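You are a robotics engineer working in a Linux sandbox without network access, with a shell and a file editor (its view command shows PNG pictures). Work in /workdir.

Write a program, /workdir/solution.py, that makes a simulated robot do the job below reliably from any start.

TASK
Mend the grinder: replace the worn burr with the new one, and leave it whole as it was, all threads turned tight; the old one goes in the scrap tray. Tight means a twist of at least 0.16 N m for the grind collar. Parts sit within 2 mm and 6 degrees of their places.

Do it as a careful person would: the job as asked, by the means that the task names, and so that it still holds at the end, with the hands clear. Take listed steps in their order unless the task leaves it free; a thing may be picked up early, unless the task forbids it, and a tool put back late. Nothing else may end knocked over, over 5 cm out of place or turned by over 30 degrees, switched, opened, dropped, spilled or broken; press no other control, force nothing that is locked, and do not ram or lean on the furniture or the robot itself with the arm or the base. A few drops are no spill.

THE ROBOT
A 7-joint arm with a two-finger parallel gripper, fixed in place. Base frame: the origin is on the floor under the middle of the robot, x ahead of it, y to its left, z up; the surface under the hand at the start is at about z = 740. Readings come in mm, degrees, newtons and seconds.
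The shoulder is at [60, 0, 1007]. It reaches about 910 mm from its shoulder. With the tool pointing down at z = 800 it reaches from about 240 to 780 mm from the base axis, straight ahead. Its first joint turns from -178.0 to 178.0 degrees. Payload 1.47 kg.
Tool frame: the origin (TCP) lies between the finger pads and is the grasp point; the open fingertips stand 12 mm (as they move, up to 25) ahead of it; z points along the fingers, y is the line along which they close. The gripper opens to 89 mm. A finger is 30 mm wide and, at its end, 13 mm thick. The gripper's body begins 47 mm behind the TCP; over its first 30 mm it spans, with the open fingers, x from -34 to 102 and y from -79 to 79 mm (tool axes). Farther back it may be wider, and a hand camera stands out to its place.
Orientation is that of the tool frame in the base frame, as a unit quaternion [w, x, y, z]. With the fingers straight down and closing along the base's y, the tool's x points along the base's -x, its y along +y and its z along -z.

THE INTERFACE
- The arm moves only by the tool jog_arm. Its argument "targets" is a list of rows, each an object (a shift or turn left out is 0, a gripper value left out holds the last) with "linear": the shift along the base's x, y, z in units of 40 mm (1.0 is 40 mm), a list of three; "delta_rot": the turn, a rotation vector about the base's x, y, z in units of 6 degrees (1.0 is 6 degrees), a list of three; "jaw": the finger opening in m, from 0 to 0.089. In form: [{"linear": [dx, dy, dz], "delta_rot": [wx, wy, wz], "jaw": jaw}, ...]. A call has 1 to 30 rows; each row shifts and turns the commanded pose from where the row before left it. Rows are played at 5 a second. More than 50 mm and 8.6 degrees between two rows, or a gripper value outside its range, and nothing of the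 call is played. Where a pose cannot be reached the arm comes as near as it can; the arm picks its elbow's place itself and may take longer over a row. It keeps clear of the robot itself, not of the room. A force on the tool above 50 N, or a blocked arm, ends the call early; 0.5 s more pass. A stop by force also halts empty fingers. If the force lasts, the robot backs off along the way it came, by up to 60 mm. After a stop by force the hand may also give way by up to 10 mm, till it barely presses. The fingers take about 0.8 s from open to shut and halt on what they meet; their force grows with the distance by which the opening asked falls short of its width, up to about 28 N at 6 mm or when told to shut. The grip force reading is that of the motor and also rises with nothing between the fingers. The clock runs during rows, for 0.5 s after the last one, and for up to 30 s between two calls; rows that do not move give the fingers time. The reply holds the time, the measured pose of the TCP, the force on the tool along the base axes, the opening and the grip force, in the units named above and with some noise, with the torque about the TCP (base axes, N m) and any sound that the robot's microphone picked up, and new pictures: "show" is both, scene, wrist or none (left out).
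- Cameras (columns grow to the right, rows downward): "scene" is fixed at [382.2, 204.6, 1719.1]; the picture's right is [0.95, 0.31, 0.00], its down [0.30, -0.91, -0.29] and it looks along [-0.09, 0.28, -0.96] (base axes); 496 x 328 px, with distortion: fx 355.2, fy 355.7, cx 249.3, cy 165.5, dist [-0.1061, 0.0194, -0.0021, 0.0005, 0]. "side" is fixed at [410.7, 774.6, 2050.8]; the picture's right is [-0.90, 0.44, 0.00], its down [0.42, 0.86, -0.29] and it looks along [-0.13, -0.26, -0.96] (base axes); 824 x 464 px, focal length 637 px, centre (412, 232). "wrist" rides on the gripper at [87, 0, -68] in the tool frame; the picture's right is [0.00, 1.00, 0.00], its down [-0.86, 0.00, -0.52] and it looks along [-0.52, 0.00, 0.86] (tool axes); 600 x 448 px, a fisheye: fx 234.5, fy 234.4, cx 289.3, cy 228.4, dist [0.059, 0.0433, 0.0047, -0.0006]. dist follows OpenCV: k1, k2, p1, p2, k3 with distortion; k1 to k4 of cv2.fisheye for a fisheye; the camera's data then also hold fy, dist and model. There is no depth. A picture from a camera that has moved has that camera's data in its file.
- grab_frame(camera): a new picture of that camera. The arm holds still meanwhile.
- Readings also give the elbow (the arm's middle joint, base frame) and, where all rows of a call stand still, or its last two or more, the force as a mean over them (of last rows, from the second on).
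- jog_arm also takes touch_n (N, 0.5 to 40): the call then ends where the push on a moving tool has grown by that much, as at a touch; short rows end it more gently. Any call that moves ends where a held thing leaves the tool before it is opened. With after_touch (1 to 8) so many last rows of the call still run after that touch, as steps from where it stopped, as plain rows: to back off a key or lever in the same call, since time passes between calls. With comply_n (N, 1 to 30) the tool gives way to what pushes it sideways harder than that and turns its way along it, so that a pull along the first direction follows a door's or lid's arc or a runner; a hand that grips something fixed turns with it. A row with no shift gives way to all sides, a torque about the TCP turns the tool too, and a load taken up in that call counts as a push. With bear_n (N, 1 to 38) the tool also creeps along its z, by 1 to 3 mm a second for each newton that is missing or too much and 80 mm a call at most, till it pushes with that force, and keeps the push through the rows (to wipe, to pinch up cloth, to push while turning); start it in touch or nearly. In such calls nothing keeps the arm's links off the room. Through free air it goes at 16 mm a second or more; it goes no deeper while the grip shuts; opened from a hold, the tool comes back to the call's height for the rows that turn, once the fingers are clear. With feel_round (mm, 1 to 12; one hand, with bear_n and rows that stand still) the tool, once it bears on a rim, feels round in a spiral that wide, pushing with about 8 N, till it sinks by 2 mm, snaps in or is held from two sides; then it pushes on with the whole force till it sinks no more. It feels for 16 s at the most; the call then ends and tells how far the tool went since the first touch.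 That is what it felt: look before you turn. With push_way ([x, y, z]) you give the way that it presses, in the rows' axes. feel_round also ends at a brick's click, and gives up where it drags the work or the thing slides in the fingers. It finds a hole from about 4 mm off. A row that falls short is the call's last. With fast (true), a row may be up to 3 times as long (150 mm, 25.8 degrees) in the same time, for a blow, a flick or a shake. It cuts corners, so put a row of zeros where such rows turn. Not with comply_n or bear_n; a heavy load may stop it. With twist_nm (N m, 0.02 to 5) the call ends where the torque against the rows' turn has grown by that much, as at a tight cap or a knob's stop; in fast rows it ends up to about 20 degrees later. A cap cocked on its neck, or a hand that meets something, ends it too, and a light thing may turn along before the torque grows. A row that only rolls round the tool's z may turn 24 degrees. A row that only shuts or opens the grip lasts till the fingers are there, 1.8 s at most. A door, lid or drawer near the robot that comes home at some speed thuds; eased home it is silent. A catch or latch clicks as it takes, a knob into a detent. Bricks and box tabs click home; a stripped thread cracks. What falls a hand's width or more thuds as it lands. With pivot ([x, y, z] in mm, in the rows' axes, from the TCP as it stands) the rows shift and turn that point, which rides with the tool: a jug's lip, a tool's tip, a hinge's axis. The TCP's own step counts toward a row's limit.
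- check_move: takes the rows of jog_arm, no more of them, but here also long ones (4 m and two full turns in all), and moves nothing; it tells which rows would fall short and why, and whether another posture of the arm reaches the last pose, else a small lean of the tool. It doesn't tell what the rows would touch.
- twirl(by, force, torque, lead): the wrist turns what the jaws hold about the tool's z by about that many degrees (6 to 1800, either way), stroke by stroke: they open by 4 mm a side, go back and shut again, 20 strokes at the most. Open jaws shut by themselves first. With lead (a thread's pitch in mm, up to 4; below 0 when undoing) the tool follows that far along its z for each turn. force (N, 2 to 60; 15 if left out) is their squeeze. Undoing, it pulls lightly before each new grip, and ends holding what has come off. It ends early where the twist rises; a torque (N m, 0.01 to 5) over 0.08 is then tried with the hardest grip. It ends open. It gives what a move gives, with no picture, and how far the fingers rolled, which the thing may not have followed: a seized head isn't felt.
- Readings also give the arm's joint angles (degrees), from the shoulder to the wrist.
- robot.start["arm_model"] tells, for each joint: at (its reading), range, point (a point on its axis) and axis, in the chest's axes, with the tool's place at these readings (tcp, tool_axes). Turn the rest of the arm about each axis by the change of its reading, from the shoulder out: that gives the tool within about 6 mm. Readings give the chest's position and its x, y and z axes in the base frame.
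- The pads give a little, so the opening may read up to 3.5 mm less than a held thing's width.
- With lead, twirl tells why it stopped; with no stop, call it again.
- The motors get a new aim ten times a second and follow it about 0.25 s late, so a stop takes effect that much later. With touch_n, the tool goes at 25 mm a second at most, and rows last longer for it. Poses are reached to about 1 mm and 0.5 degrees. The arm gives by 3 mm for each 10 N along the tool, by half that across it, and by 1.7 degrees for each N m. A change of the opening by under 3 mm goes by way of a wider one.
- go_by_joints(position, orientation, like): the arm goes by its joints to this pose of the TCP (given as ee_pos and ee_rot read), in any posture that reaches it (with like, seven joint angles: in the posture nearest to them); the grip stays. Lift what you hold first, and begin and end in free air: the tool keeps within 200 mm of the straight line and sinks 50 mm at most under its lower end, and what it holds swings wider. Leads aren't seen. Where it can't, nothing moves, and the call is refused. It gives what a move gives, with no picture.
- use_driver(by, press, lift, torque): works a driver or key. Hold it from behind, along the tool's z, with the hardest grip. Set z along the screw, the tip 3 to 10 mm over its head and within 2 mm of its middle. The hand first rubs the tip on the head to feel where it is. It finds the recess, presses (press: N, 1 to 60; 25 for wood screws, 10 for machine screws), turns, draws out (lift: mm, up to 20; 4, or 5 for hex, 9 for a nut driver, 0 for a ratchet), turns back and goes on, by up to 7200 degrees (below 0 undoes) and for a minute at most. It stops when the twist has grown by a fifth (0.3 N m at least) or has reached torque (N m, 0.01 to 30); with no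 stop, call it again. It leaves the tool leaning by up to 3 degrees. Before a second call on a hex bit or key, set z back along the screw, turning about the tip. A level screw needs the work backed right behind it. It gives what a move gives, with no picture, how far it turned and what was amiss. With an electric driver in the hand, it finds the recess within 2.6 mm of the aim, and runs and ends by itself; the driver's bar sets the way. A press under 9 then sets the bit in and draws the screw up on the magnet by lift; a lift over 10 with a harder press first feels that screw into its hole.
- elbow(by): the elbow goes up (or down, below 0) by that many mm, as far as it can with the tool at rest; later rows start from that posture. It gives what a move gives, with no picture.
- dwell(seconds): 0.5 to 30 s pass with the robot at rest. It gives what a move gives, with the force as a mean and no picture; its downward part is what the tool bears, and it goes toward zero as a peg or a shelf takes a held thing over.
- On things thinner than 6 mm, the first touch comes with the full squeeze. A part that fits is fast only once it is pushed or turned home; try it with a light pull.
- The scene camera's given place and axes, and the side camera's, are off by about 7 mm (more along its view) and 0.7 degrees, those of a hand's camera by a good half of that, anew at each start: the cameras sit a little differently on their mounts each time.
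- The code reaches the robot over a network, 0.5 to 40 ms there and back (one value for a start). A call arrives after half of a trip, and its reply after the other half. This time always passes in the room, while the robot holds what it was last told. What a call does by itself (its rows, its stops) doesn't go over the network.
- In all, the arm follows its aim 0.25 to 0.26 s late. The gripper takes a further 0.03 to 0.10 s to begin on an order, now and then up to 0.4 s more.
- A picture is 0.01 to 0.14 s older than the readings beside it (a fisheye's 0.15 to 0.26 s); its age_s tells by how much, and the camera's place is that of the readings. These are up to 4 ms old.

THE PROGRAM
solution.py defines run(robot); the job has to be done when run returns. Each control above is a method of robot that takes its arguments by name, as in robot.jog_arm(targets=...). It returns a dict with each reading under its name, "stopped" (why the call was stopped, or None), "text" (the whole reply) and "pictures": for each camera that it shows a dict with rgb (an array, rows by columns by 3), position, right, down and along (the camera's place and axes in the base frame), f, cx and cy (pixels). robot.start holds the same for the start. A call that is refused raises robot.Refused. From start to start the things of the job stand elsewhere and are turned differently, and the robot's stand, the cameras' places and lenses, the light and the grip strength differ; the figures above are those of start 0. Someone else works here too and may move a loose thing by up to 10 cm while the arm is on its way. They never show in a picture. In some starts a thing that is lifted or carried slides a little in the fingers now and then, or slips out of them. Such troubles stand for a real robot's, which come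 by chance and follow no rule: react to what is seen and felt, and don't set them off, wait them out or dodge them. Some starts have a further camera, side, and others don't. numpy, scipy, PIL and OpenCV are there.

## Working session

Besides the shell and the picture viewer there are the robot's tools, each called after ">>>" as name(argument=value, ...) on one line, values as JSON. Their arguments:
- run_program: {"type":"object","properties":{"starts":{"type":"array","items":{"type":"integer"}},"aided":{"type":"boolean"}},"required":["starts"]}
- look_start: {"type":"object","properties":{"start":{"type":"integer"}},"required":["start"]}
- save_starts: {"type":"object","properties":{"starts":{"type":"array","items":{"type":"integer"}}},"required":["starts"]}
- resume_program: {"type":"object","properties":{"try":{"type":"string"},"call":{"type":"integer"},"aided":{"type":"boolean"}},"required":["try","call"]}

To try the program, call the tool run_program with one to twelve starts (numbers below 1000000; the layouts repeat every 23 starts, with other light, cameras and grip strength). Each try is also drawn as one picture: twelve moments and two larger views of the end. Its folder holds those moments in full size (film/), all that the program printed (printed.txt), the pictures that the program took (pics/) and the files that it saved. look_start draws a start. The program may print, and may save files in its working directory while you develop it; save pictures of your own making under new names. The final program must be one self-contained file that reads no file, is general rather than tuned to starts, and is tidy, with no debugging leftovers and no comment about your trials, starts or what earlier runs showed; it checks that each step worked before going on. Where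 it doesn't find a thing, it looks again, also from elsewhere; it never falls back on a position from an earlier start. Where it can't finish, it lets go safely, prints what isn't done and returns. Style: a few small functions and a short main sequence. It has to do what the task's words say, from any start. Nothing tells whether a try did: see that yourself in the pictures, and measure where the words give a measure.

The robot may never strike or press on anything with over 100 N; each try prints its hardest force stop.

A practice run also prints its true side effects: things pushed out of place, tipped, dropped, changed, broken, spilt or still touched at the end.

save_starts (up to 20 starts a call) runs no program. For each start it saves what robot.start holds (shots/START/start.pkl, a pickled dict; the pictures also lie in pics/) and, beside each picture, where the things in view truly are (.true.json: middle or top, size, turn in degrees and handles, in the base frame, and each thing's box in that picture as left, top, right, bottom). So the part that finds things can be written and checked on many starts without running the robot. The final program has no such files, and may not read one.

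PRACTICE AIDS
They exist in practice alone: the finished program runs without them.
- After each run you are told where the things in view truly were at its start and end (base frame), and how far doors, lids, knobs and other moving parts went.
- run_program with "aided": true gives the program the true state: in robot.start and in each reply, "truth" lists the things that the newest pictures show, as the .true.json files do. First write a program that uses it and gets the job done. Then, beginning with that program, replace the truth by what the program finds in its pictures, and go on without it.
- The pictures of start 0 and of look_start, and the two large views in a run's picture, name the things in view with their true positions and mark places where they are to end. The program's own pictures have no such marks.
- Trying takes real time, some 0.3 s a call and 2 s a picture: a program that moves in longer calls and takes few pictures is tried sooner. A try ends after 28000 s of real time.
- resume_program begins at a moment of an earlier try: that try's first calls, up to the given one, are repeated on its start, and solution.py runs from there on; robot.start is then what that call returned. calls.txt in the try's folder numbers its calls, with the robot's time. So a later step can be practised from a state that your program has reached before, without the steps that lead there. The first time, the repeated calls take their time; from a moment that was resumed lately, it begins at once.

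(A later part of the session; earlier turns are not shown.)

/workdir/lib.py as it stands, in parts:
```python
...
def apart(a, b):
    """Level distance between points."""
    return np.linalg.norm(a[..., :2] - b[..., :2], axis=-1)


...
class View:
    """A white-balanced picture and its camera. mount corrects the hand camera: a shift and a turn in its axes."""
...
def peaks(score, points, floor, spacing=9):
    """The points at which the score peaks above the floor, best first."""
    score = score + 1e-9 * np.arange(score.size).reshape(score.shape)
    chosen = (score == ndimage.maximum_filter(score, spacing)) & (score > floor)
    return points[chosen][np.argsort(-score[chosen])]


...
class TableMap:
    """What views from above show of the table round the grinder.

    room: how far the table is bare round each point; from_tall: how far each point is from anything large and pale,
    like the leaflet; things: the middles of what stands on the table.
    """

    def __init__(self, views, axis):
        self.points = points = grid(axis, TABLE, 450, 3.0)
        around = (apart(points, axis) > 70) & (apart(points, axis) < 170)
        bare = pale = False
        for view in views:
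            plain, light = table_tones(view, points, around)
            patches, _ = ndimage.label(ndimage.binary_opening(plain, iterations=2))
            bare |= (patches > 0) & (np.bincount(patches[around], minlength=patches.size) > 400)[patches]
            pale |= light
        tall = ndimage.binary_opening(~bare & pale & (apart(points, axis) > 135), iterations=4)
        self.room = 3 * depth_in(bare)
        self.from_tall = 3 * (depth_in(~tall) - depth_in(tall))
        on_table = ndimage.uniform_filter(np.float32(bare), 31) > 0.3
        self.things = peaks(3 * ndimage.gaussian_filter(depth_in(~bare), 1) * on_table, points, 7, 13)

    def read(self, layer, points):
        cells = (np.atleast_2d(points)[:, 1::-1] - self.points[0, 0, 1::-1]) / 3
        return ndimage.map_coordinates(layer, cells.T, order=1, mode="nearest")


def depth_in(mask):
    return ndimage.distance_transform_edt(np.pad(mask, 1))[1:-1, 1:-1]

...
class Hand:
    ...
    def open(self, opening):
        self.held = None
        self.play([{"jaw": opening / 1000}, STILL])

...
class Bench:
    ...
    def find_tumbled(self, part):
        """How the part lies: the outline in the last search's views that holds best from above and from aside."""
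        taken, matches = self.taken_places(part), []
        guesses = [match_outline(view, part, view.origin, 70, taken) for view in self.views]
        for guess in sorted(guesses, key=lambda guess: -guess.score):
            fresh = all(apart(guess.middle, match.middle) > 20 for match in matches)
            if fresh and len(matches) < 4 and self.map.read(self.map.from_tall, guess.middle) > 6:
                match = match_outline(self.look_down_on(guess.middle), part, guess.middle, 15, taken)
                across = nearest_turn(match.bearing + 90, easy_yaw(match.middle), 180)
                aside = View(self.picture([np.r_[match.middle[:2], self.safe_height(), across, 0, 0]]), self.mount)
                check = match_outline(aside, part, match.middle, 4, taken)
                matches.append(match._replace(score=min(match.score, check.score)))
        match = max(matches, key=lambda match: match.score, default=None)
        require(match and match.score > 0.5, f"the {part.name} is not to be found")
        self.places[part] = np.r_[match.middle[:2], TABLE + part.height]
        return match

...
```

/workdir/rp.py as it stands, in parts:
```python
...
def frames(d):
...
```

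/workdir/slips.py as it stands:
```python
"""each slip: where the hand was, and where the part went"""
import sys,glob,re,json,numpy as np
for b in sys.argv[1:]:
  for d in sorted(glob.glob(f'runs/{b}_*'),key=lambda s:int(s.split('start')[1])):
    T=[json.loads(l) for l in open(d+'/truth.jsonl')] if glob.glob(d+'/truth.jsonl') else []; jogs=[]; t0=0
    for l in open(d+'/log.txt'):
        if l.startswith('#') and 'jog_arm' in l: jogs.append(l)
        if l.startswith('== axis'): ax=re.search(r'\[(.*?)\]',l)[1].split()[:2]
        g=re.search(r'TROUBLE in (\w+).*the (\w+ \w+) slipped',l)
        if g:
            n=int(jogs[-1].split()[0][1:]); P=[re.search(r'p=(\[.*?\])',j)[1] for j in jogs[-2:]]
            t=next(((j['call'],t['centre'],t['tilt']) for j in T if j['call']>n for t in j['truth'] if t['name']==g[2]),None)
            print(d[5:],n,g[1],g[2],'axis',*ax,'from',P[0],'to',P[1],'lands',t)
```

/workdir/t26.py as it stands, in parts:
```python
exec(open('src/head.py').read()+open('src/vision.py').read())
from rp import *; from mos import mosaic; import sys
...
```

View /workdir/v/a.png

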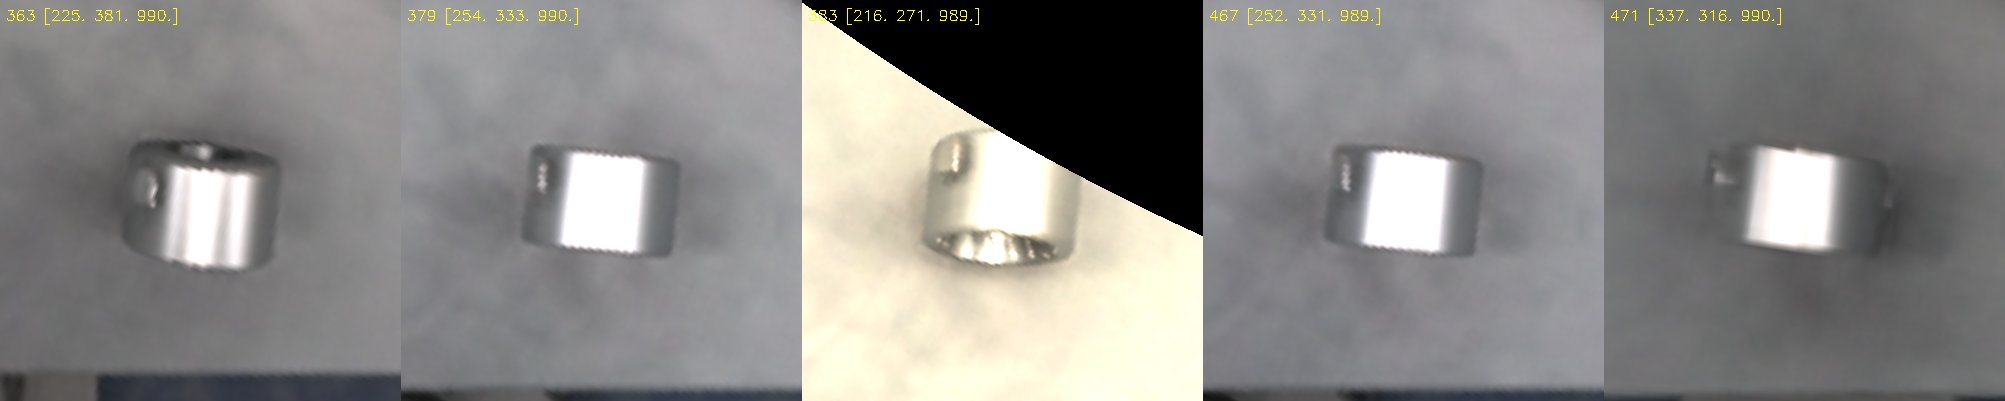

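```bash
cd /workdir; cat > t28.py <<'EOF'
from rp import *
import lib as S, cv2, sys
from scipy import ndimage
np.set_printoptions(suppress=True,precision=2,linewidth=200)
for d in sys.argv[1:]:
    F,mount,axis=frames(d); L=open(d+'/log.txt').read().split('\n')
    call=0; sv=[]; insv=False; M=None; seen=set(); prev=None; truth={}
    for l in L:
        if l.startswith('#'):
            call=int(l.split()[0][1:])
            if 'grab_frame' in l and insv:
                sv.append(call)
                if len(sv)==3: insv=False; M=None
        if l.startswith('>> survey') and call>45: sv=[]; insv=True
        g=re.match(r'   \.\. match_outline (\w+ \w+) \[(.*?)\] (\d+) -> (\S+) \[(.*?)\] (\d+) (\d+)',l)
        if g and g[3] in('15','4'):
            if M is None: M=S.TableMap([S.View(F[n],mount) for n in sv],axis)
            p=np.array(g[5].split(),float)
            if g[3]=='15': prev=(float(g[4]),p,g[6],g[7]); t=F[call]['truth'].get(g[1]); truth=t or truth
            else:
                on=M.read(ndimage.uniform_filter(np.float32(M.room>0),31),prev[1])[0]
                key=tuple((prev[1][:2]/8).round())
                if key not in seen: print(d[5:],call,g[1],prev[1],prev[2:],'above',prev[0],'aside',g[4],'on_table %.2f'%on,'tall %.0f'%M.read(M.from_tall,prev[1])[0],'TRUE' if truth and S.apart(np.array(truth['centre']),prev[1])<10 else '')
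                seen.add(key)
EOF
python3 t28.py $(grep -l "find_tumbled" runs/02[2-7]_*/log.txt | xargs -n1 dirname) 2>&1 | tail -50
```

```text
025_start29 508 grind collar [-31.8 461.1 768.3] ('90', '0') above 0.86 aside 0.47 on_table 0.42 tall 151 TRUE
025_start29 516 grind collar [289.8 695.9 768.3] ('90', '100') above 0.35 aside 0.10 on_table 0.00 tall 23 
025_start29 524 grind collar [267.5 548.  768.3] ('90', '0') above 0.48 aside 0.22 on_table 0.22 tall 101 
025_start29 532 grind collar [232.9 578.3 768.3] ('90', '0') above 0.56 aside 0.45 on_table 0.57 tall 63 
025_start29 667 grind collar [234.8 554.  768.3] ('90', '0') above 0.47 aside 0.29 on_table 0.47 tall 87 
025_start29 684 grind collar [ -9.5 249.2 768.3] ('90', '90') above 0.52 aside 0.34 on_table 0.10 tall 173 
025_start29 811 grind collar [308.  578.3 768.3] ('90', '0') above 0.53 aside 0.48 on_table 0.62 tall 75 
025_start29 925 grind collar [308.4 578.4 768.3] ('90', '0') above 0.56 aside 0.44 on_table 0.62 tall 75 
025_start29 1049 grind collar [236.3 553.5 768.3] ('90', '0') above 0.45 aside 0.32 on_table 0.44 tall 88 
025_start29 1065 grind collar [ 27.3 250.2 768.3] ('90', '90') above 0.52 aside 0.40 on_table 0.11 tall 210 
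025_start29 1179 grind collar [-30.1 248.3 768.3] ('90', '90') above 0.5 aside 0.36 on_table 0.10 tall 153 
025_start29 1189 grind collar [-53.9 308.  768.3] ('90', '90') above 0.49 aside 0.29 on_table 0.60 tall 129 
025_start36 393 grind collar [182.1 727.9 768.3] ('90', '0') above 0.57 aside 0.56 on_table 0.57 tall 80 
025_start36 400 grind collar [ 37.4 820.3 759.5] ('180', '0') above 0.51 aside 0.53 on_table 0.40 tall 52 TRUE
025_start36 408 grind collar [256.3 727.8 768.3] ('90', '0') above 0.55 aside 0.51 on_table 0.63 tall 57 
025_start36 416 grind collar [314.5 592.4 759.5] ('180', '0') above 0.33 aside 0.17 on_table 0.81 tall 170 
025_start36 562 grind collar [218.7 697.1 768.3] ('90', '0') above 0.43 aside 0.28 on_table 0.27 tall 102 
025_start54 369 worn burr [400.8 539.2 752. ] ('180', '0') above 0.79 aside 0.77 on_table 0.10 tall 56 TRUE
025_start54 377 worn burr [306.2 402.2 758.5] ('90', '90') above 0.04 aside 0.01 on_table 0.72 tall 194 
025_start54 385 worn burr [131.9 481.2 758.5] ('90', '100') above 0.01 aside 0.09 on_table 0.64 tall 139 
025_start54 393 worn burr [309.3 412.2 758.5] ('90', '60') above 0.05 aside 0.01 on_table 0.72 tall 184 
025_start54 576 worn burr [142.6 248.4 758.5] ('90', '100') above 0.84 aside 0.90 on_table 0.01 tall 207 TRUE
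025_start54 584 worn burr [136.6 453.2 758.5] ('90', '90') above 0.1 aside 0.13 on_table 0.54 tall 166 
025_start54 600 worn burr [122.5 246.5 758.5] ('90', '90') above 0.49 aside 0.55 on_table 0.12 tall 201 
025_start54 716 worn burr [469.7 448.9 758.5] ('90', '70') above 0.83 aside 0.79 on_table 0.75 tall 132 TRUE
025_start54 724 worn burr [191.2 265.5 758.5] ('90', '160') above 0.09 aside 0.00 on_table 0.30 tall 240 
025_start54 735 worn burr [173.7 195.3 758.5] ('90', '150') above 0.01 aside 0.04 on_table 0.01 tall 169 
025_start54 743 worn burr [378.  602.6 758.5] ('90', '80') above 0.14 aside 0.04 on_table 0.31 tall 26 
025_start54 866 worn burr [473.6 454.6 752. ] ('180', '0') above 0.84 aside 0.88 on_table 0.71 tall 127 TRUE
025_start54 874 worn burr [217.3 654.7 758.5] ('90', '90') above 0.47 aside 0.10 on_table 0.00 tall 29 
025_start54 893 worn burr [178.2 203.8 758.5] ('90', '160') above 0.0 aside 0.02 on_table 0.03 tall 179 
025_start54 1027 worn burr [485.6 455.7 758.5] ('90', '160') above 0.93 aside 0.80 on_table 0.71 tall 128 TRUE
025_start54 1054 worn burr [175.  211.1 758.5] ('90', '150') above 0.0 aside 0.01 on_table 0.03 tall 185 
025_start54 1212 worn burr [105.5 134.8 758.5] ('90', '0') above 0.0 aside -0.00 on_table 0.00 tall 88 
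026_start36 446 grind collar [ 92.5 734.6 759.5] ('180', '0') above 0.95 aside 0.95 on_table 0.49 tall 99 TRUE
026_start36 453 grind collar [184.8 729.1 768.3] ('90', '0') above 0.56 aside 0.57 on_table 0.56 tall 79 
026_start36 460 grind collar [257.1 729.3 768.3] ('90', '0') above 0.54 aside 0.53 on_table 0.64 tall 57 
026_start36 467 grind collar [184.6 703.2 768.3] ('90', '0') above 0.47 aside 0.48 on_table 0.48 tall 104 
027_start80 463 new burr [121.1 536.7 758.5] ('90', '0') above 0.59 aside 0.32 on_table 0.20 tall 186 
027_start80 471 new burr [251.3 332.6 758.5] ('90', '80') above 0.66 aside 0.46 on_table 0.74 tall 7 TRUE
027_start80 477 new burr [153.9 760.5 758.5] ('90', '0') above 0.39 aside 0.37 on_table 0.01 tall 13 
027_start80 485 new burr [ 75.1 545.9 758.5] ('90', '0') above 0.54 aside 0.34 on_table 0.59 tall 178 
027_start80 590 new burr [336.3 762.2 758.5] ('90', '170') above 0.77 aside 0.77 on_table 0.00 tall 8 
027_start80 598 new burr [251.5 331.5 758.5] ('90', '80') above 0.64 aside 0.48 on_table 0.73 tall 6 TRUE
027_start80 762 new burr [169.8 752.1 758.5] ('90', '90') above 0.39 aside 0.38 on_table 0.07 tall 15 
027_start80 769 new burr [334.5 729.1 758.5] ('90', '80') above 0.61 aside 0.60 on_table 0.21 tall 23 
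027_start80 777 new burr [148.9 515.4 758.5] ('90', '60') above 0.4 aside 0.31 on_table 0.36 tall 205 
027_start80 909 new burr [147.9 514.5 758.5] ('90', '60') above 0.4 aside 0.23 on_table 0.34 tall 205 
027_start80 917 new burr [113.3 438.9 758.5] ('90', '80') above 0.3 aside 0.42 on_table 0.34 tall 180 
027_start80 1036 new burr [ 74.7 588.5 758.5] ('90', '0') above 0.65 aside 0.37 on_table 0.67 tall 137 
```

```bash
cd /workdir; python3 - <<'EOF'
p='src/vision.py'; s=open(p).read()
def rep(a,b):
    global s
    assert s.count(a)==1,(a,s.count(a)); s=s.replace(a,b)
rep("""    room: how far the table is bare round each point; from_tall: how far each point is from anything large and pale,
    like the leaflet; things: the middles of what stands on the table.
""","""    room: how far the table is bare round each point; on_table: the share of its surroundings that is bare;
    from_tall: how far it is from anything large and pale, like the leaflet; things: the middles of what stands about.
""")
rep("""            patches, _ = ndimage.label(ndimage.binary_opening(plain, iterations=2))
            bare |= (patches > 0) & (np.bincount(patches[around], minlength=patches.size) > 400)[patches]
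""","""            bare |= large_patches(ndimage.binary_opening(plain, iterations=2), around)
""")
rep("""        tall = ndimage.binary_opening(~bare & pale & (apart(points, axis) > 135), iterations=4)
""","""        tall = ndimage.binary_opening(large_patches(~bare & pale, apart(points, axis) > 135), iterations=4)
        tall &= apart(points, axis) > 135
""")
rep("""        on_table = ndimage.uniform_filter(np.float32(bare), 31) > 0.3
        self.things = peaks(3 * ndimage.gaussian_filter(depth_in(~bare), 1) * on_table, points, 7, 13)
""","""        self.on_table = ndimage.uniform_filter(np.float32(bare), 31)
        self.things = peaks(3 * ndimage.gaussian_filter(depth_in(~bare), 1) * (self.on_table > 0.3), points, 7, 13)
""")
rep("""def depth_in(mask):
""","""def large_patches(mask, zone):
    \"\"\"The patches of the mask that cover over 400 cells of the zone.\"\"\"
    patches, count = ndimage.label(mask)
    return mask & (np.bincount(patches[zone], minlength=count + 1) > 400)[patches]


def depth_in(mask):
""")
open(p,'w').write(s)
p='src/job.py'; s=open(p).read()
rep("""            if fresh and len(matches) < 4 and self.map.read(self.map.from_tall, guess.middle) > 6:
""","""            in_tray = self.tray and apart(guess.middle, self.tray.middle) < 70
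            if fresh and len(matches) < 4 and (in_tray or self.map.read(self.map.on_table, guess.middle) > 0.25):
""")
rep("""score=min(match.score, check.score)""","""score=(match.score + check.score) / 2""")
rep("""match.score > 0.5, f""","""match.score > 0.47, f""")
open(p,'w').write(s)
EOF
cp lib.py lib_old.py; ./mk.sh head.py vision.py motion.py job.py; cp solution.py lib.py
cat > t29.py <<'EOF'
from rp import *
import lib as S, lib_old as O, cv2, sys
tiles=[]
for d in sys.argv[1:]:
    F,mount,axis=frames(d); ks=sorted(F)
    hi=[n for n in ks if F[n]['pose'][2]>1040]
    sv=hi[-3:]
    M=S.TableMap([S.View(F[n],mount) for n in sv],axis); N=O.TableMap([O.View(F[n],mount) for n in sv],axis)
    im=np.zeros((301,301,3),np.uint8); im[M.room>0]=(90,90,90); im[N.from_tall<0]=(0,0,255); im[M.from_tall<0]=(255,255,255)
    for t in M.things: cv2.circle(im,tuple(np.int32((t[:2]-M.points[0,0,:2])/3)),2,(0,255,0),-1)
    im=im[::-1].copy(); cv2.putText(im,d[5:],(5,295),0,0.5,(0,255,255)); tiles.append(im)
while len(tiles)%6: tiles.append(0*tiles[0])
cv2.imwrite('v/a.png',np.vstack([np.hstack(tiles[i:i+6]) for i in range(0,len(tiles),6)]))
EOF
python3 t29.py runs/027_* runs/026_* runs/025_start{1,12,16,48,49,51}
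```

```text
(no output)
```

View /workdir/v/a.png

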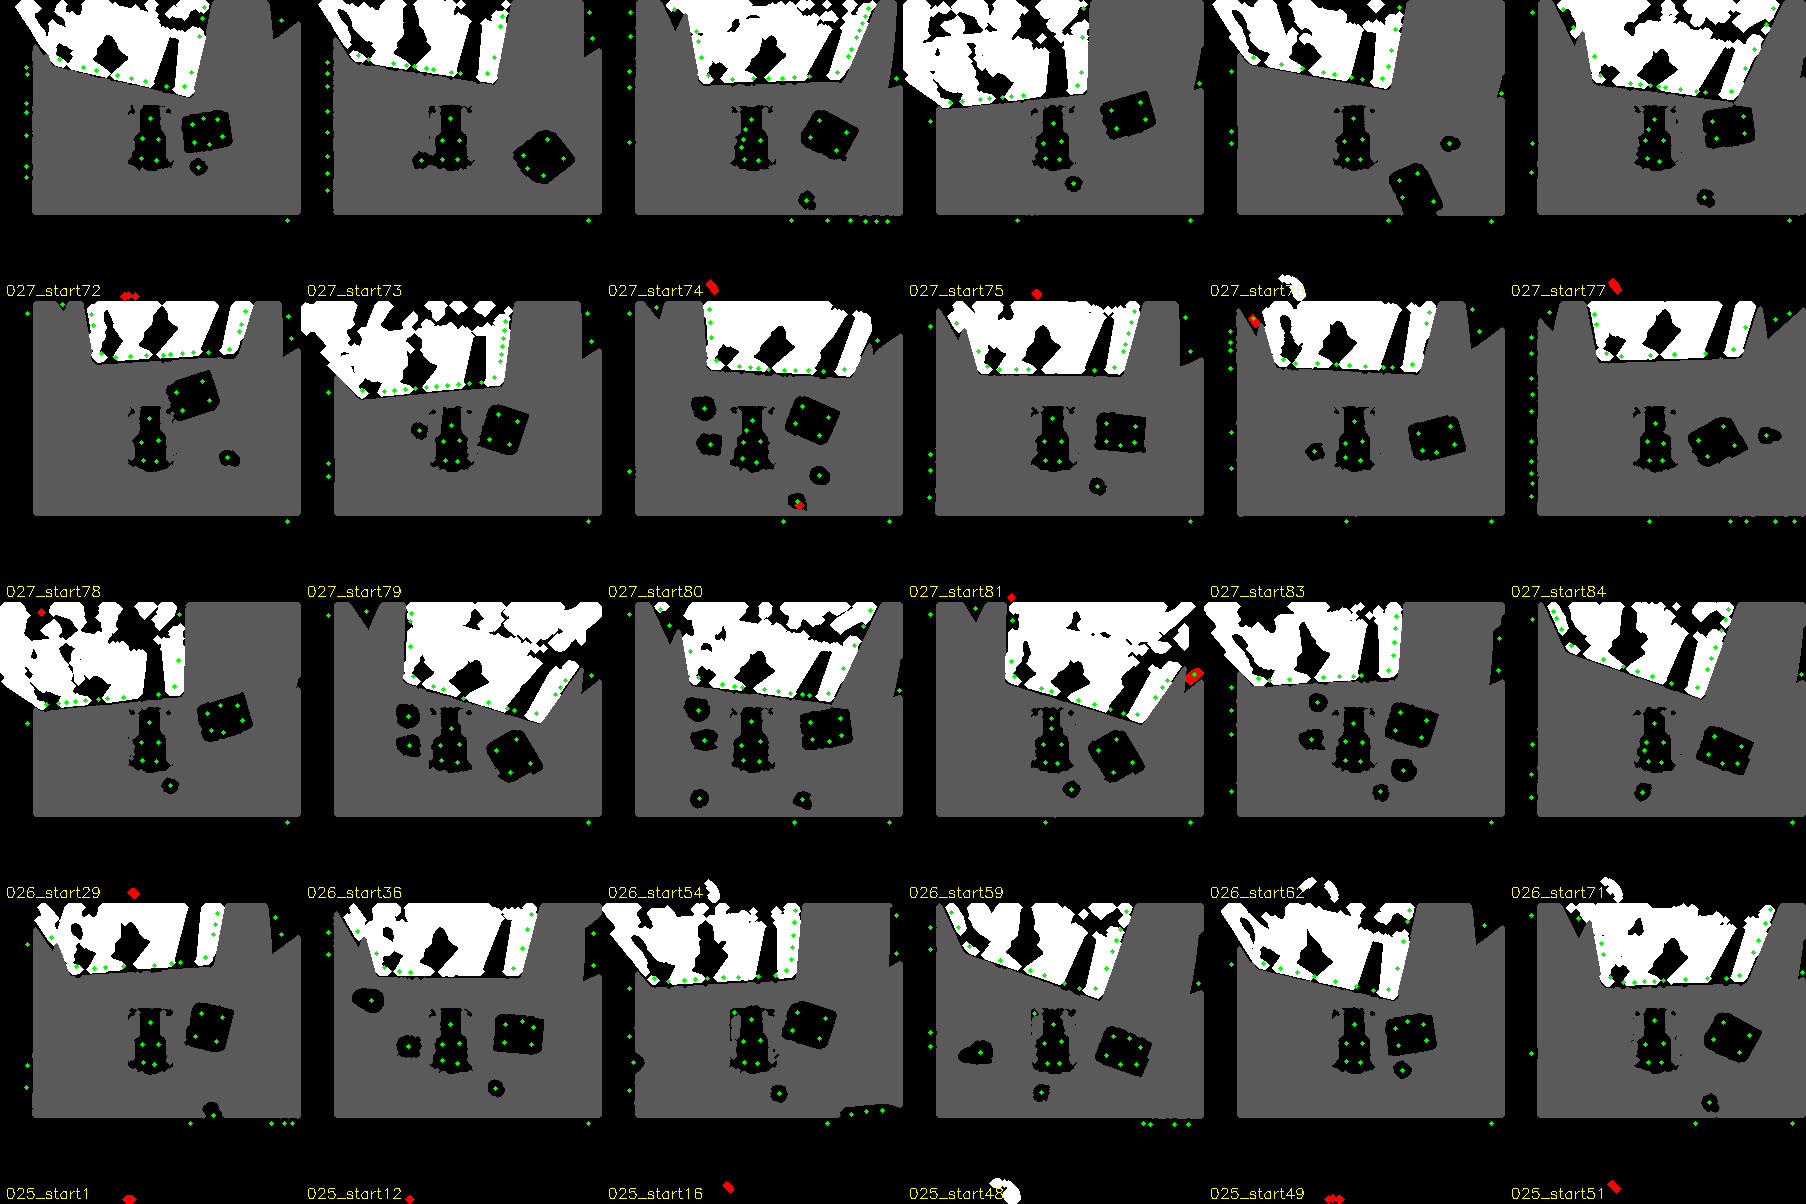

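```bash
cd /workdir; python3 - <<'EOF'
p='src/vision.py'; s=open(p).read()
def rep(a,b):
    global s
    assert s.count(a)==1,(a,s.count(a)); s=s.replace(a,b)
rep("""        tall = ndimage.binary_opening(large_patches(~bare & pale, apart(points, axis) > 135), iterations=4)
        tall &= apart(points, axis) > 135
""","""        tall = ndimage.binary_opening(large_patches(~bare & pale & beyond, beyond), iterations=4)
""")
rep("""        around = (apart(points, axis) > 70) & (apart(points, axis) < 170)
""","""        around, beyond = abs(apart(points, axis) - 120) < 50, apart(points, axis) > 135
""")
open(p,'w').write(s)
EOF
./mk.sh head.py vision.py motion.py job.py; cp solution.py lib.py; python3 t29.py runs/027_start80; ./mk.sh head.py vision.py motion.py job.py ins.py dbg.py
```

```text
(no output)
```

>>> run_program(starts=[80,85,86,87,88,89,90,91,92,93,94,95], aided=true)

```text
start 80: the program ran to its end; ended at 531 s after 447 calls; force stops 0; side effects: none; picture: runs/028_start80/film.png
truly, at the start (base frame, mm): new burr middle [225.0, 383.0, 752.0], turned 51.0 degrees; bean funnel middle [120.0, 480.0, 873.0], turned 0.0 degrees; grind collar middle [120.0, 480.0, 837.0], turned 0.0 degrees; worn burr middle [120.0, 480.0, 828.0], turned 0.0 degrees; scrap tray top [295.0, 570.0, 744.0], turned 156.0 degrees; scrap tray middle [295.0, 570.0, 754.0], turned 156.0 degrees
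truly, at the end (base frame, mm): new burr middle [121.0, 481.0, 828.0], turned 0.0 degrees; burr retainer middle [120.0, 481.0, 838.0], turned 0.0 degrees; bean funnel middle [120.0, 479.0, 873.0], turned -6.0 degrees; grind collar middle [120.0, 480.0, 838.0], turned 3.0 degrees; worn burr middle [295.0, 570.0, 756.0], turned -16.0 degrees; scrap tray top [296.0, 570.0, 744.0], turned 156.0 degrees; scrap tray middle [296.0, 570.0, 754.0], turned 156.0 degrees; grinder leaflet middle [207.0, 808.0, 873.0], turned -3.0 degrees
The grinder is mended.

start 85: the program ran to its end; ended at 583 s after 486 calls; force stops 0; side effects: none; picture: runs/028_start85/film.png
truly, at the start (base frame, mm): new burr middle [250.0, 311.0, 752.0], turned 53.0 degrees; bean funnel middle [170.0, 430.0, 873.0], turned 0.0 degrees; grind collar middle [170.0, 430.0, 837.0], turned 0.0 degrees; worn burr middle [170.0, 430.0, 828.0], turned 0.0 degrees; scrap tray top [337.0, 509.0, 744.0], turned -18.0 degrees; grinder leaflet middle [80.0, 736.0, 873.0], turned 3.0 degrees; scrap tray middle [337.0, 509.0, 754.0], turned -18.0 degrees
truly, at the end (base frame, mm): new burr middle [171.0, 430.0, 828.0], turned 3.0 degrees; burr retainer middle [170.0, 431.0, 838.0], turned 0.0 degrees; bean funnel middle [170.0, 431.0, 873.0], turned 0.0 degrees; grind collar middle [170.0, 430.0, 838.0], turned -2.0 degrees; worn burr middle [337.0, 509.0, 756.0], turned -13.0 degrees; scrap tray top [338.0, 510.0, 744.0], turned -18.0 degrees; scrap tray middle [338.0, 510.0, 754.0], turned -18.0 degrees; grinder leaflet middle [80.0, 736.0, 873.0], turned 3.0 degrees
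The grinder is mended.

start 86: the program ran to its end; ended at 546 s after 466 calls; force stops 0; side effects: none; picture: runs/028_start86/film.png
truly, at the start (base frame, mm): new burr middle [83.0, 282.0, 752.0], turned -79.0 degrees; bean funnel middle [120.0, 430.0, 873.0], turned 0.0 degrees; grind collar middle [120.0, 430.0, 837.0], turned 0.0 degrees; worn burr middle [120.0, 430.0, 828.0], turned 0.0 degrees; scrap tray top [282.0, 485.0, 744.0], turned -14.0 degrees
truly, at the end (base frame, mm): new burr middle [119.0, 430.0, 828.0], turned 0.0 degrees; bean funnel middle [120.0, 430.0, 873.0], turned 0.0 degrees; grind collar middle [120.0, 430.0, 838.0], turned 0.0 degrees; worn burr middle [283.0, 484.0, 756.0], turned -16.0 degrees; scrap tray top [282.0, 485.0, 744.0], turned -14.0 degrees; scrap tray middle [282.0, 485.0, 754.0], turned -14.0 degrees; grinder leaflet middle [185.0, 790.0, 873.0], turned 2.0 degrees
The grinder is mended.

start 87: the program ran to its end; ended at 582 s after 556 calls; force stops 0; side effects: none; picture: runs/028_start87/film.png
truly, at the start (base frame, mm): new burr middle [396.0, 640.0, 752.0], turned -17.0 degrees; burr retainer middle [220.0, 580.0, 838.0], turned 0.0 degrees; bean funnel middle [220.0, 580.0, 873.0], turned 0.0 degrees; grind collar middle [220.0, 580.0, 837.0], turned 0.0 degrees; worn burr middle [220.0, 580.0, 828.0], turned 0.0 degrees; scrap tray top [250.0, 462.0, 744.0], turned -83.0 degrees; scrap tray middle [250.0, 462.0, 754.0], turned -83.0 degrees
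truly, at the end (base frame, mm): new burr middle [221.0, 581.0, 828.0], turned 0.0 degrees; burr retainer middle [221.0, 581.0, 838.0], turned 0.0 degrees; bean funnel middle [220.0, 581.0, 873.0], turned 1.0 degrees; grind collar middle [220.0, 580.0, 838.0], turned 2.0 degrees; worn burr middle [250.0, 462.0, 756.0], turned -66.0 degrees; scrap tray top [250.0, 462.0, 744.0], turned -83.0 degrees; scrap tray middle [250.0, 462.0, 754.0], turned -83.0 degrees; grinder leaflet middle [334.0, 882.0, 873.0], turned 17.0 degrees
The grinder is mended.

start 88: the program ran to its end; ended at 512 s after 439 calls; force stops 0; side effects: none; picture: runs/028_start88/film.png
truly, at the start (base frame, mm): new burr middle [364.0, 418.0, 752.0], turned 13.0 degrees; bean funnel middle [220.0, 480.0, 873.0], turned 0.0 degrees; grind collar middle [220.0, 480.0, 837.0], turned 0.0 degrees; worn burr middle [220.0, 480.0, 828.0], turned 0.0 degrees; scrap tray top [390.0, 646.0, 744.0], turned -10.0 degrees
truly, at the end (base frame, mm): new burr middle [220.0, 480.0, 828.0], turned 0.0 degrees; burr retainer middle [220.0, 480.0, 838.0], turned 0.0 degrees; bean funnel middle [220.0, 480.0, 873.0], turned 0.0 degrees; grind collar middle [220.0, 480.0, 838.0], turned 4.0 degrees; worn burr middle [390.0, 646.0, 756.0], turned 8.0 degrees; scrap tray top [390.0, 646.0, 744.0], turned -10.0 degrees; scrap tray middle [390.0, 646.0, 754.0], turned -10.0 degrees; grinder leaflet middle [247.0, 838.0, 873.0], turned -1.0 degrees
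The grinder is mended.

start 89: the program ran to its end; ended at 543 s after 445 calls; force stops 0; side effects: none; picture: runs/028_start89/film.png
truly, at the start (base frame, mm): new burr middle [209.0, 421.0, 752.0], turned -107.0 degrees; bean funnel middle [170.0, 530.0, 873.0], turned 0.0 degrees; grind collar middle [170.0, 530.0, 837.0], turned 0.0 degrees; worn burr middle [170.0, 530.0, 828.0], turned 0.0 degrees; scrap tray top [350.0, 469.0, 744.0], turned -84.0 degrees; scrap tray middle [350.0, 469.0, 754.0], turned -84.0 degrees
truly, at the end (base frame, mm): new burr middle [170.0, 530.0, 828.0], turned 0.0 degrees; burr retainer middle [171.0, 531.0, 838.0], turned 0.0 degrees; bean funnel middle [171.0, 529.0, 873.0], turned 0.0 degrees; grind collar middle [170.0, 530.0, 838.0], turned 5.0 degrees; worn burr middle [349.0, 469.0, 756.0], turned -50.0 degrees; scrap tray top [350.0, 469.0, 744.0], turned -84.0 degrees; scrap tray middle [350.0, 469.0, 754.0], turned -84.0 degrees; grinder leaflet middle [247.0, 888.0, 873.0], turned 4.0 degrees
The grinder is mended.

start 90: the program ran to its end; ended at 555 s after 484 calls; force stops 0; side effects: none; picture: runs/028_start90/film.png
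truly, at the start (base frame, mm): new burr middle [186.0, 433.0, 752.0], turned -128.0 degrees; bean funnel middle [170.0, 530.0, 873.0], turned 0.0 degrees; grind collar middle [170.0, 530.0, 837.0], turned 0.0 degrees; worn burr middle [170.0, 530.0, 828.0], turned 0.0 degrees; scrap tray top [437.0, 601.0, 744.0], turned -138.0 degrees
truly, at the end (base frame, mm): new burr middle [170.0, 531.0, 828.0], turned 1.0 degrees; burr retainer middle [170.0, 530.0, 838.0], turned 0.0 degrees; bean funnel middle [170.0, 531.0, 873.0], turned 0.0 degrees; grind collar middle [170.0, 530.0, 838.0], turned 0.0 degrees; worn burr middle [437.0, 600.0, 756.0], turned 24.0 degrees; scrap tray top [437.0, 601.0, 744.0], turned -138.0 degrees; scrap tray middle [437.0, 601.0, 754.0], turned -138.0 degrees; grinder leaflet middle [245.0, 883.0, 873.0], turned 7.0 degrees
The grinder is mended.

start 91: the program ran to its end; ended at 537 s after 462 calls; force stops 0; side effects: none; picture: runs/028_start91/film.png
truly, at the start (base frame, mm): new burr middle [427.0, 416.0, 752.0], turned -80.0 degrees; bean funnel middle [220.0, 530.0, 873.0], turned 0.0 degrees; grind collar middle [220.0, 530.0, 837.0], turned 0.0 degrees; worn burr middle [220.0, 530.0, 828.0], turned 0.0 degrees; scrap tray top [403.0, 541.0, 744.0], turned 26.0 degrees
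truly, at the end (base frame, mm): new burr middle [220.0, 531.0, 828.0], turned -1.0 degrees; burr retainer middle [220.0, 531.0, 838.0], turned 0.0 degrees; bean funnel middle [220.0, 530.0, 873.0], turned 0.0 degrees; grind collar middle [220.0, 530.0, 838.0], turned 6.0 degrees; worn burr middle [404.0, 541.0, 756.0], turned 14.0 degrees; scrap tray top [403.0, 541.0, 744.0], turned 26.0 degrees; scrap tray middle [403.0, 541.0, 754.0], turned 26.0 degrees; grinder leaflet middle [360.0, 803.0, 873.0], turned -8.0 degrees
The grinder is mended.

start 92: the program ran to its end; ended at 527 s after 431 calls; force stops 0; side effects: none; picture: runs/028_start92/film.png
truly, at the start (base frame, mm): new burr middle [371.0, 433.0, 752.0], turned -114.0 degrees; bean funnel middle [220.0, 530.0, 873.0], turned 0.0 degrees; grind collar middle [220.0, 530.0, 837.0], turned 0.0 degrees; worn burr middle [220.0, 530.0, 828.0], turned 0.0 degrees; scrap tray top [375.0, 561.0, 744.0], turned 26.0 degrees
truly, at the end (base frame, mm): new burr middle [220.0, 531.0, 828.0], turned 179.0 degrees; burr retainer middle [220.0, 531.0, 838.0], turned 0.0 degrees; bean funnel middle [221.0, 530.0, 873.0], turned 0.0 degrees; grind collar middle [220.0, 530.0, 838.0], turned -1.0 degrees; worn burr middle [374.0, 560.0, 756.0], turned 18.0 degrees; scrap tray top [375.0, 561.0, 744.0], turned 26.0 degrees; scrap tray middle [375.0, 561.0, 754.0], turned 26.0 degrees; grinder leaflet middle [257.0, 782.0, 873.0], turned 2.0 degrees
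The grinder is mended.

start 93: the program ran to its end; ended at 560 s after 508 calls; force stops 0; side effects: none; picture: runs/028_start93/film.png
truly, at the start (base frame, mm): new burr middle [303.0, 312.0, 752.0], turned 171.0 degrees; bean funnel middle [120.0, 480.0, 873.0], turned 0.0 degrees; grind collar middle [120.0, 480.0, 837.0], turned 0.0 degrees; worn burr middle [120.0, 480.0, 828.0], turned 0.0 degrees; scrap tray top [295.0, 556.0, 744.0], turned -104.0 degrees
truly, at the end (base frame, mm): new burr middle [121.0, 480.0, 828.0], turned 180.0 degrees; burr retainer middle [120.0, 480.0, 838.0], turned 0.0 degrees; bean funnel middle [121.0, 480.0, 873.0], turned -1.0 degrees; grind collar middle [120.0, 480.0, 838.0], turned -2.0 degrees; worn burr middle [295.0, 556.0, 756.0], turned -61.0 degrees; scrap tray top [295.0, 556.0, 744.0], turned -104.0 degrees; scrap tray middle [295.0, 556.0, 754.0], turned -104.0 degrees; grinder leaflet middle [88.0, 824.0, 873.0], turned 4.0 degrees
The grinder is mended.

start 94: the program ran to its end; ended at 552 s after 439 calls; force stops 0; side effects: none; picture: runs/028_start94/film.png
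truly, at the start (base frame, mm): new burr middle [183.0, 313.0, 752.0], turned 35.0 degrees; burr retainer middle [220.0, 430.0, 838.0], turned 0.0 degrees; bean funnel middle [220.0, 430.0, 873.0], turned 0.0 degrees; grind collar middle [220.0, 430.0, 837.0], turned 0.0 degrees; worn burr middle [220.0, 430.0, 828.0], turned 0.0 degrees; scrap tray top [424.0, 437.0, 744.0], turned -23.0 degrees; scrap tray middle [424.0, 437.0, 754.0], turned -23.0 degrees
truly, at the end (base frame, mm): new burr middle [220.0, 430.0, 828.0], turned -179.0 degrees; bean funnel middle [220.0, 430.0, 873.0], turned 2.0 degrees; grind collar middle [220.0, 430.0, 838.0], turned 0.0 degrees; worn burr middle [424.0, 437.0, 756.0], turned -18.0 degrees; scrap tray top [424.0, 437.0, 744.0], turned -23.0 degrees; scrap tray middle [424.0, 437.0, 754.0], turned -23.0 degrees; grinder leaflet middle [191.0, 750.0, 873.0], turned -19.0 degrees
The grinder is mended.

start 95: the program ran to its end; ended at 564 s after 473 calls; force stops 0; side effects: none; picture: runs/028_start95/film.png
truly, at the start (base frame, mm): new burr middle [263.0, 431.0, 752.0], turned -94.0 degrees; bean funnel middle [120.0, 480.0, 873.0], turned 0.0 degrees; grind collar middle [120.0, 480.0, 837.0], turned 0.0 degrees; worn burr middle [120.0, 480.0, 828.0], turned 0.0 degrees; scrap tray top [286.0, 533.0, 744.0], turned 9.0 degrees; scrap tray middle [286.0, 533.0, 754.0], turned 9.0 degrees
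truly, at the end (base frame, mm): new burr middle [120.0, 481.0, 828.0], turned 0.0 degrees; burr retainer middle [121.0, 481.0, 838.0], turned 0.0 degrees; bean funnel middle [120.0, 481.0, 873.0], turned 0.0 degrees; grind collar middle [120.0, 480.0, 838.0], turned 1.0 degrees; worn burr middle [286.0, 533.0, 756.0], turned -16.0 degrees; scrap tray top [286.0, 533.0, 744.0], turned 9.0 degrees; scrap tray middle [286.0, 533.0, 754.0], turned 9.0 degrees; grinder leaflet middle [57.0, 780.0, 873.0], turned -13.0 degrees
The grinder is mended.
```

```bash
cd /workdir; python3 rep.py 028; grep -h -E "leant on|hardest press" runs/028_*/log.txt | sort | uniq -c | head; python3 slips.py 028
```

```text
028_start80 calls 447 ax[ 0.3 -0.   0. ] twist 0.28 | OK
028_start85 calls 486 ax[ 0.3 -0.1  0. ] nocross@165 sv165 blocked burr 5.9@300 blocked burr 6.4@309 twist 0.29 | OK
028_start86 calls 466 ax[-0.   0.1  0. ] 
     !!254 lift new burr : new burr slipped out of fingers twist 0.28 | OK
028_start87 calls 556 ax[ 0.4 -0.2  0. ] nocross@206 sv206 twist 0.28 | OK
028_start88 calls 439 ax[ 0.2 -0.2  0. ] twist 0.27 | OK
028_start89 calls 445 ax[0.2 0.1 0. ] twist 0.27 | OK
028_start90 calls 484 ax[0.  0.2 0. ] nocross@51 twist 0.31 | OK
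028_start91 calls 462 ax[ 0.2 -0.   0. ] twist 0.28 | OK
028_start92 calls 431 ax[0.1 0.  0. ] twist 0.3 | OK
028_start93 calls 508 ax[ 0.2 -0.1  0. ] twist 0.3 | OK
028_start94 calls 439 ax[-0.1 -0.   0. ] twist 0.28 blocked funnel 7.4@416 blocked funnel 7.8@420 blocked funnel 7.6@425 | OK
028_start95 calls 473 ax[ 0.2 -0.1  0. ] twist 0.28 | OK
028_start86 254 lift new burr axis 120. 430.1 from [83.1, 281.5, 778.9] to [83.2, 282.0, 805.2] lands (262, [85.0, 296.0, 752.0], 0)
```

```bash
cd /workdir; awk '/^#/{c=substr($1,2)+0} c>=398' runs/028_start94/log.txt | grep -v check_move | cut -c1-200; cat src/x3.py
```

```text
#398 jog_arm n=2  t=508.7 p=[87.3, 379.4, 908.8] a=[-94.0, 0.1, -0.2] j7=-21.4 F=[-0.03, 0.09, -0.19] T=[0.01, 0.0, 0.02] w=75.2 
#399 jog_arm n=6  t=510.4 p=[94.3, 466.5, 909.4] a=[-50.3, -0.0, -0.1] j7=-35.5 F=[0.4, 0.0, 0.3] T=[-0.03, 0.0, -0.01] w=75.2 
#400 jog_arm n=3  t=511.6 p=[93.1, 466.4, 857.1] a=[-50.6, 0.1, -0.2] j7=-28.3 F=[-0.8, -0.6, -0.8] T=[-0.06, -0.01, 0.02] w=75.2 
#401 jog_arm n=1 {'touch_n': 6} t=513.3 p=[92.6, 466.5, 827.3] a=[-50.6, 0.1, -0.2] j7=-24.6 F=[-0.1, 0.0, -0.3] T=[0.02, 0.03, 0.0] w=75.2 
#402 jog_arm n=2  t=514.2 p=[92.6, 466.5, 827.6] a=[-50.6, -0.0, -0.1] j7=-24.6 F=[-0.01, -0.26, 0.1] T=[0.03, 0.02, -0.02] w=75.2 
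#403 grab_frame n=0 {'camera': 'wrist'}
   .. cross_sight bean funnel [ 93.7 466.2 792. ] -> [ 93.7 466.2 792. ]
== found bean funnel [ 93.7 466.2 792. ] err (array([-0.3,  0.2,  0. ]), 'yaw', 60.0, 'tilt', 0, 'call', 403) facing 59.7 pose [-50.7   0. ]
>> lift bean funnel 
#404 jog_arm n=9 {'touch_n': 6} t=516.6 p=[93.5, 466.4, 783.7] a=[-50.6, -0.0, -0.1] j7=-19.6 F=[-0.1, 1.0, -0.1] T=[0.01, 0.03, 0.01] w=75.2 
#405 jog_arm n=1  t=517.4 p=[93.3, 466.2, 782.2] a=[-50.6, -0.0, -0.1] j7=-19.5 F=[-0.2, -0.2, 0.7] T=[-0.03, 0.03, 0.0] w=75.2 
#406 jog_arm n=1  t=518.1 p=[93.4, 466.3, 782.3] a=[-50.6, -0.0, -0.1] j7=-19.5 F=[-0.1, -0.1, -0.4] T=[-0.01, 0.0, 0.01] w=75.2 
#407 jog_arm n=3  t=519.6 p=[93.4, 466.3, 781.3] a=[-50.6, -0.0, -0.1] j7=-19.4 F=[0.14, -0.03, 0.06] T=[0.02, 0.01, 0.01] w=55.2 
#408 jog_arm n=6 {'touch_n': 15} t=521.5 p=[94.0, 466.6, 807.4] a=[-50.6, -0.0, -0.1] j7=-22.5 F=[-0.1, 0.6, -1.5] T=[-0.02, -0.01, 0.01] w=54.8 
>> insert  bean funnel
#409 jog_arm n=4  t=522.8 p=[93.9, 465.5, 918.0] a=[-50.6, -0.0, -0.1] j7=-37.3 F=[0.8, -0.4, -0.2] T=[-0.01, -0.04, 0.02] w=54.8 
#410 jog_arm n=8  t=525.0 p=[220.2, 430.4, 918.0] a=[-110.4, -0.2, 0.1] j7=2.0 F=[0.3, 0.6, -0.4] T=[0.0, 0.01, 0.02] w=54.8 
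#411 jog_arm n=4 {'touch_n': 4} t=526.3 p=[220.8, 430.3, 901.1] a=[-110.1, -0.2, 0.0] j7=3.9 F=[-1.3, 0.8, -0.2] T=[0.02, 0.01, -0.02] w=54.8 
#412 jog_arm n=1  t=527.0 p=[220.5, 430.2, 902.0] a=[-110.1, -0.1, 0.1] j7=3.7 F=[-0.3, 0.2, -0.7] T=[0.05, 0.03, -0.04] w=54.8 
#413 jog_arm n=1  t=527.7 p=[220.5, 430.2, 902.1] a=[-110.1, -0.2, 0.1] j7=3.7 F=[0.4, 0.0, -0.2] T=[-0.02, 0.03, 0.01] w=54.8 
#414 jog_arm n=1  t=528.5 p=[219.4, 430.2, 901.9] a=[-110.1, -0.1, 0.1] j7=3.8 F=[0.0, 0.2, 0.3] T=[0.01, 0.02, -0.01] w=54.8 
#415 jog_arm n=1  t=529.2 p=[219.6, 430.1, 901.9] a=[-110.1, -0.2, 0.1] j7=3.8 F=[0.2, -0.3, -0.9] T=[0.0, -0.01, 0.0] w=54.8 
#416 jog_arm n=8 {'touch_n': 4} t=530.7 p=[220.7, 430.5, 895.7] a=[-110.4, 0.1, 0.1] j7=4.4 F=[0.7, 0.3, 0.2] T=[0.03, -0.02, 0.0] w=54.8 stopped in row 5: the force on the tool changed by as much a
== blocked funnel 7.4
#417 jog_arm n=2  t=531.6 p=[219.4, 430.7, 903.4] a=[-110.4, 0.1, 0.1] j7=3.7 F=[-0.4, 0.3, 0.4] T=[-0.01, 0.03, 0.02] w=54.8 
#418 jog_arm n=1 {'touch_n': 4} t=532.3 p=[220.1, 430.1, 902.7] a=[-110.4, 0.1, 0.1] j7=3.5 F=[0.4, 0.0, -1.0] T=[0.02, 0.01, -0.02] w=54.8 
#419 jog_arm n=1  t=533.1 p=[219.9, 429.9, 902.7] a=[-110.4, 0.1, 0.1] j7=3.5 F=[-0.5, -0.1, -0.6] T=[0.01, -0.01, 0.0] w=54.8 
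#420 jog_arm n=8 {'touch_n': 4} t=534.7 p=[220.1, 430.6, 896.1] a=[-110.4, 0.1, 0.1] j7=4.6 F=[-0.6, -0.3, 0.3] T=[-0.01, 0.01, 0.0] w=54.8 stopped in row 5: the force on the tool changed by as much a
== blocked funnel 7.8
#421 jog_arm n=2  t=535.6 p=[220.0, 430.5, 903.6] a=[-110.4, 0.1, 0.1] j7=3.6 F=[0.6, 0.4, 0.8] T=[0.0, 0.02, -0.03] w=54.8 
#422 jog_arm n=1 {'touch_n': 4} t=536.3 p=[219.9, 429.6, 902.7] a=[-110.4, 0.1, 0.1] j7=3.4 F=[-0.3, -0.2, -0.4] T=[0.0, -0.06, 0.01] w=54.8 
#423 jog_arm n=1  t=537.0 p=[219.8, 429.5, 902.5] a=[-110.0, 0.1, 0.1] j7=2.9 F=[0.1, -0.4, -0.4] T=[0.0, 0.03, 0.0] w=54.8 
#424 jog_arm n=1  t=537.8 p=[220.3, 430.5, 902.0] a=[-110.0, 0.2, -0.0] j7=3.3 F=[-0.8, 0.0, -0.8] T=[0.01, -0.01, 0.0] w=54.8 
#425 jog_arm n=8 {'touch_n': 4} t=539.3 p=[220.3, 430.7, 895.9] a=[-110.0, 0.1, 0.1] j7=4.1 F=[0.1, -0.5, 0.1] T=[0.01, -0.01, -0.02] w=54.8 stopped in row 5: the force on the tool changed by as much 
== blocked funnel 7.6
>> release  bean funnel
#426 jog_arm n=2  t=540.6 p=[220.3, 430.7, 895.9] a=[-110.0, 0.1, 0.1] j7=4.1 F=[-0.08, 0.09, 0.1] T=[-0.04, 0.01, 0.0] w=75.2 
#427 jog_arm n=4  t=541.9 p=[220.6, 430.4, 925.1] a=[-110.0, 0.2, -0.0] j7=0.4 F=[0.2, -0.3, -0.4] T=[0.0, -0.01, -0.02] w=75.2 
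>> find bean funnel 
#429 jog_arm n=2  t=542.9 p=[219.7, 430.8, 959.3] a=[-110.4, -0.2, -0.3] j7=-2.0 F=[-0.1, 0.5, 0.3] T=[-0.02, 0.0, 0.01] w=75.2 
#430 jog_arm n=3  t=544.0 p=[189.3, 348.6, 957.9] a=[-110.4, -0.1, -0.3] j7=-17.9 F=[0.5, 0.0, 0.6] T=[0.0, -0.01, -0.01] w=75.2 
#431 jog_arm n=2  t=544.9 p=[189.0, 349.3, 958.2] a=[-110.4, -0.2, -0.3] j7=-17.7 F=[0.23, -0.1, -0.03] T=[-0.02, 0.01, 0.0] w=75.2 
#432 grab_frame n=0 {'camera': 'wrist'}
   .. find_face bean funnel [219.9 430.  899. ] 26 -> [219.9 430.3 899.4]
#433 jog_arm n=2  t=545.9 p=[189.1, 349.3, 958.2] a=[-110.4, -0.2, -0.3] j7=-17.7 F=[0.13, -0.15, 0.17] T=[0.01, -0.04, 0.01] w=75.2 
#434 jog_arm n=3  t=547.3 p=[219.6, 431.2, 952.0] a=[-110.5, -0.0, -0.2] j7=-1.3 F=[-0.4, -0.4, -0.5] T=[0.04, -0.01, 0.03] w=75.2 
#435 jog_arm n=1  t=548.0 p=[219.4, 429.8, 964.3] a=[-110.5, 0.2, -0.0] j7=-2.6 F=[0.6, -0.4, -0.2] T=[0.0, 0.04, 0.0] w=75.2 
#436 jog_arm n=1 {'touch_n': 6} t=549.8 p=[219.2, 430.8, 934.3] a=[-110.5, -0.0, -0.2] j7=0.1 F=[1.2, -0.1, -1.0] T=[-0.04, -0.03, -0.01] w=75.2 
#437 jog_arm n=2  t=550.7 p=[219.3, 430.8, 934.2] a=[-110.5, -0.0, -0.2] j7=0.2 F=[-0.02, 0.37, 0.33] T=[-0.01, -0.02, -0.03] w=75.2 
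#438 grab_frame n=0 {'camera': 'wrist'}
   .. cross_sight bean funnel [219.9 430.3 899. ] -> [219.9 430.3 899. ]
== found bean funnel [219.9 430.3 899. ] err (array([-0.1,  0.3,  0. ]), 'yaw', 2.0, 'tilt', 0, 'call', 438) facing 0.3 pose [-110.4    0. ]
#439 jog_arm n=2  t=551.9 p=[218.8, 429.9, 1000.5] a=[-110.5, -0.2, 0.1] j7=-3.9 F=[-0.1, -0.3, -0.1] T=[0.01, 0.0, 0.01] w=75.2 
cpu 8.8

def run(robot):
    """tips each part with the robot's own quarter turn, then lets the program recover it"""
    np.set_printoptions(suppress=True, precision=1)
    m = Mender(robot); h = m.hand; m.axis = np.array([220, 530, 899.]); m.mount = np.array([-0.4, 0.8, 5.5, 0.1, -0.1, -0.4])
    log('== mount', np.r_[m.mount, m.axis].tolist())
    h.move(z=900); robot.grab_frame(camera='scene'); m.survey()
    for p in (FUNNEL, COLLAR, RETAINER, NEW_BURR, WORN_BURR):
        t = TRUTH[p.name]; m.places[p] = np.r_[t['centre'][:2], t['foot_top_z'][1]].astype(float)
    def state(part):
        robot.grab_frame(camera='scene'); t = TRUTH[part.name]; return t['centre'], t['tilt']
    for part, quarters in PLAN:
        try:
            m.survey(); place = m.places[part]; yaw = m.working_yaw(place, part, True)
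            if yaw is None: place, yaw = m.free_place(part, True)
            m.lift(part, m.find(part)); m.lower(pose_for(place, m.offset, yaw, m.pitch)); m.carried, m.places[part] = None, place
            hs = [part.height / 2, part.radius, part.height / 2]
            for k in range(abs(quarters)):
                m.tip_over(part, np.r_[place[:2], TABLE + hs[k]], 90 * np.sign(quarters), hs[k + 1])
            m.let_go(); h.move(z=950); a = state(part); n = robot.n; log('TIPPED', part.name, a)
            m.insist(m.find, part); h.move(z=950)
            print(part.name, quarters, n, a, '->', robot.n, state(part))
        except Trouble as t:
            print('trouble', part.name, t); m.let_go()
```

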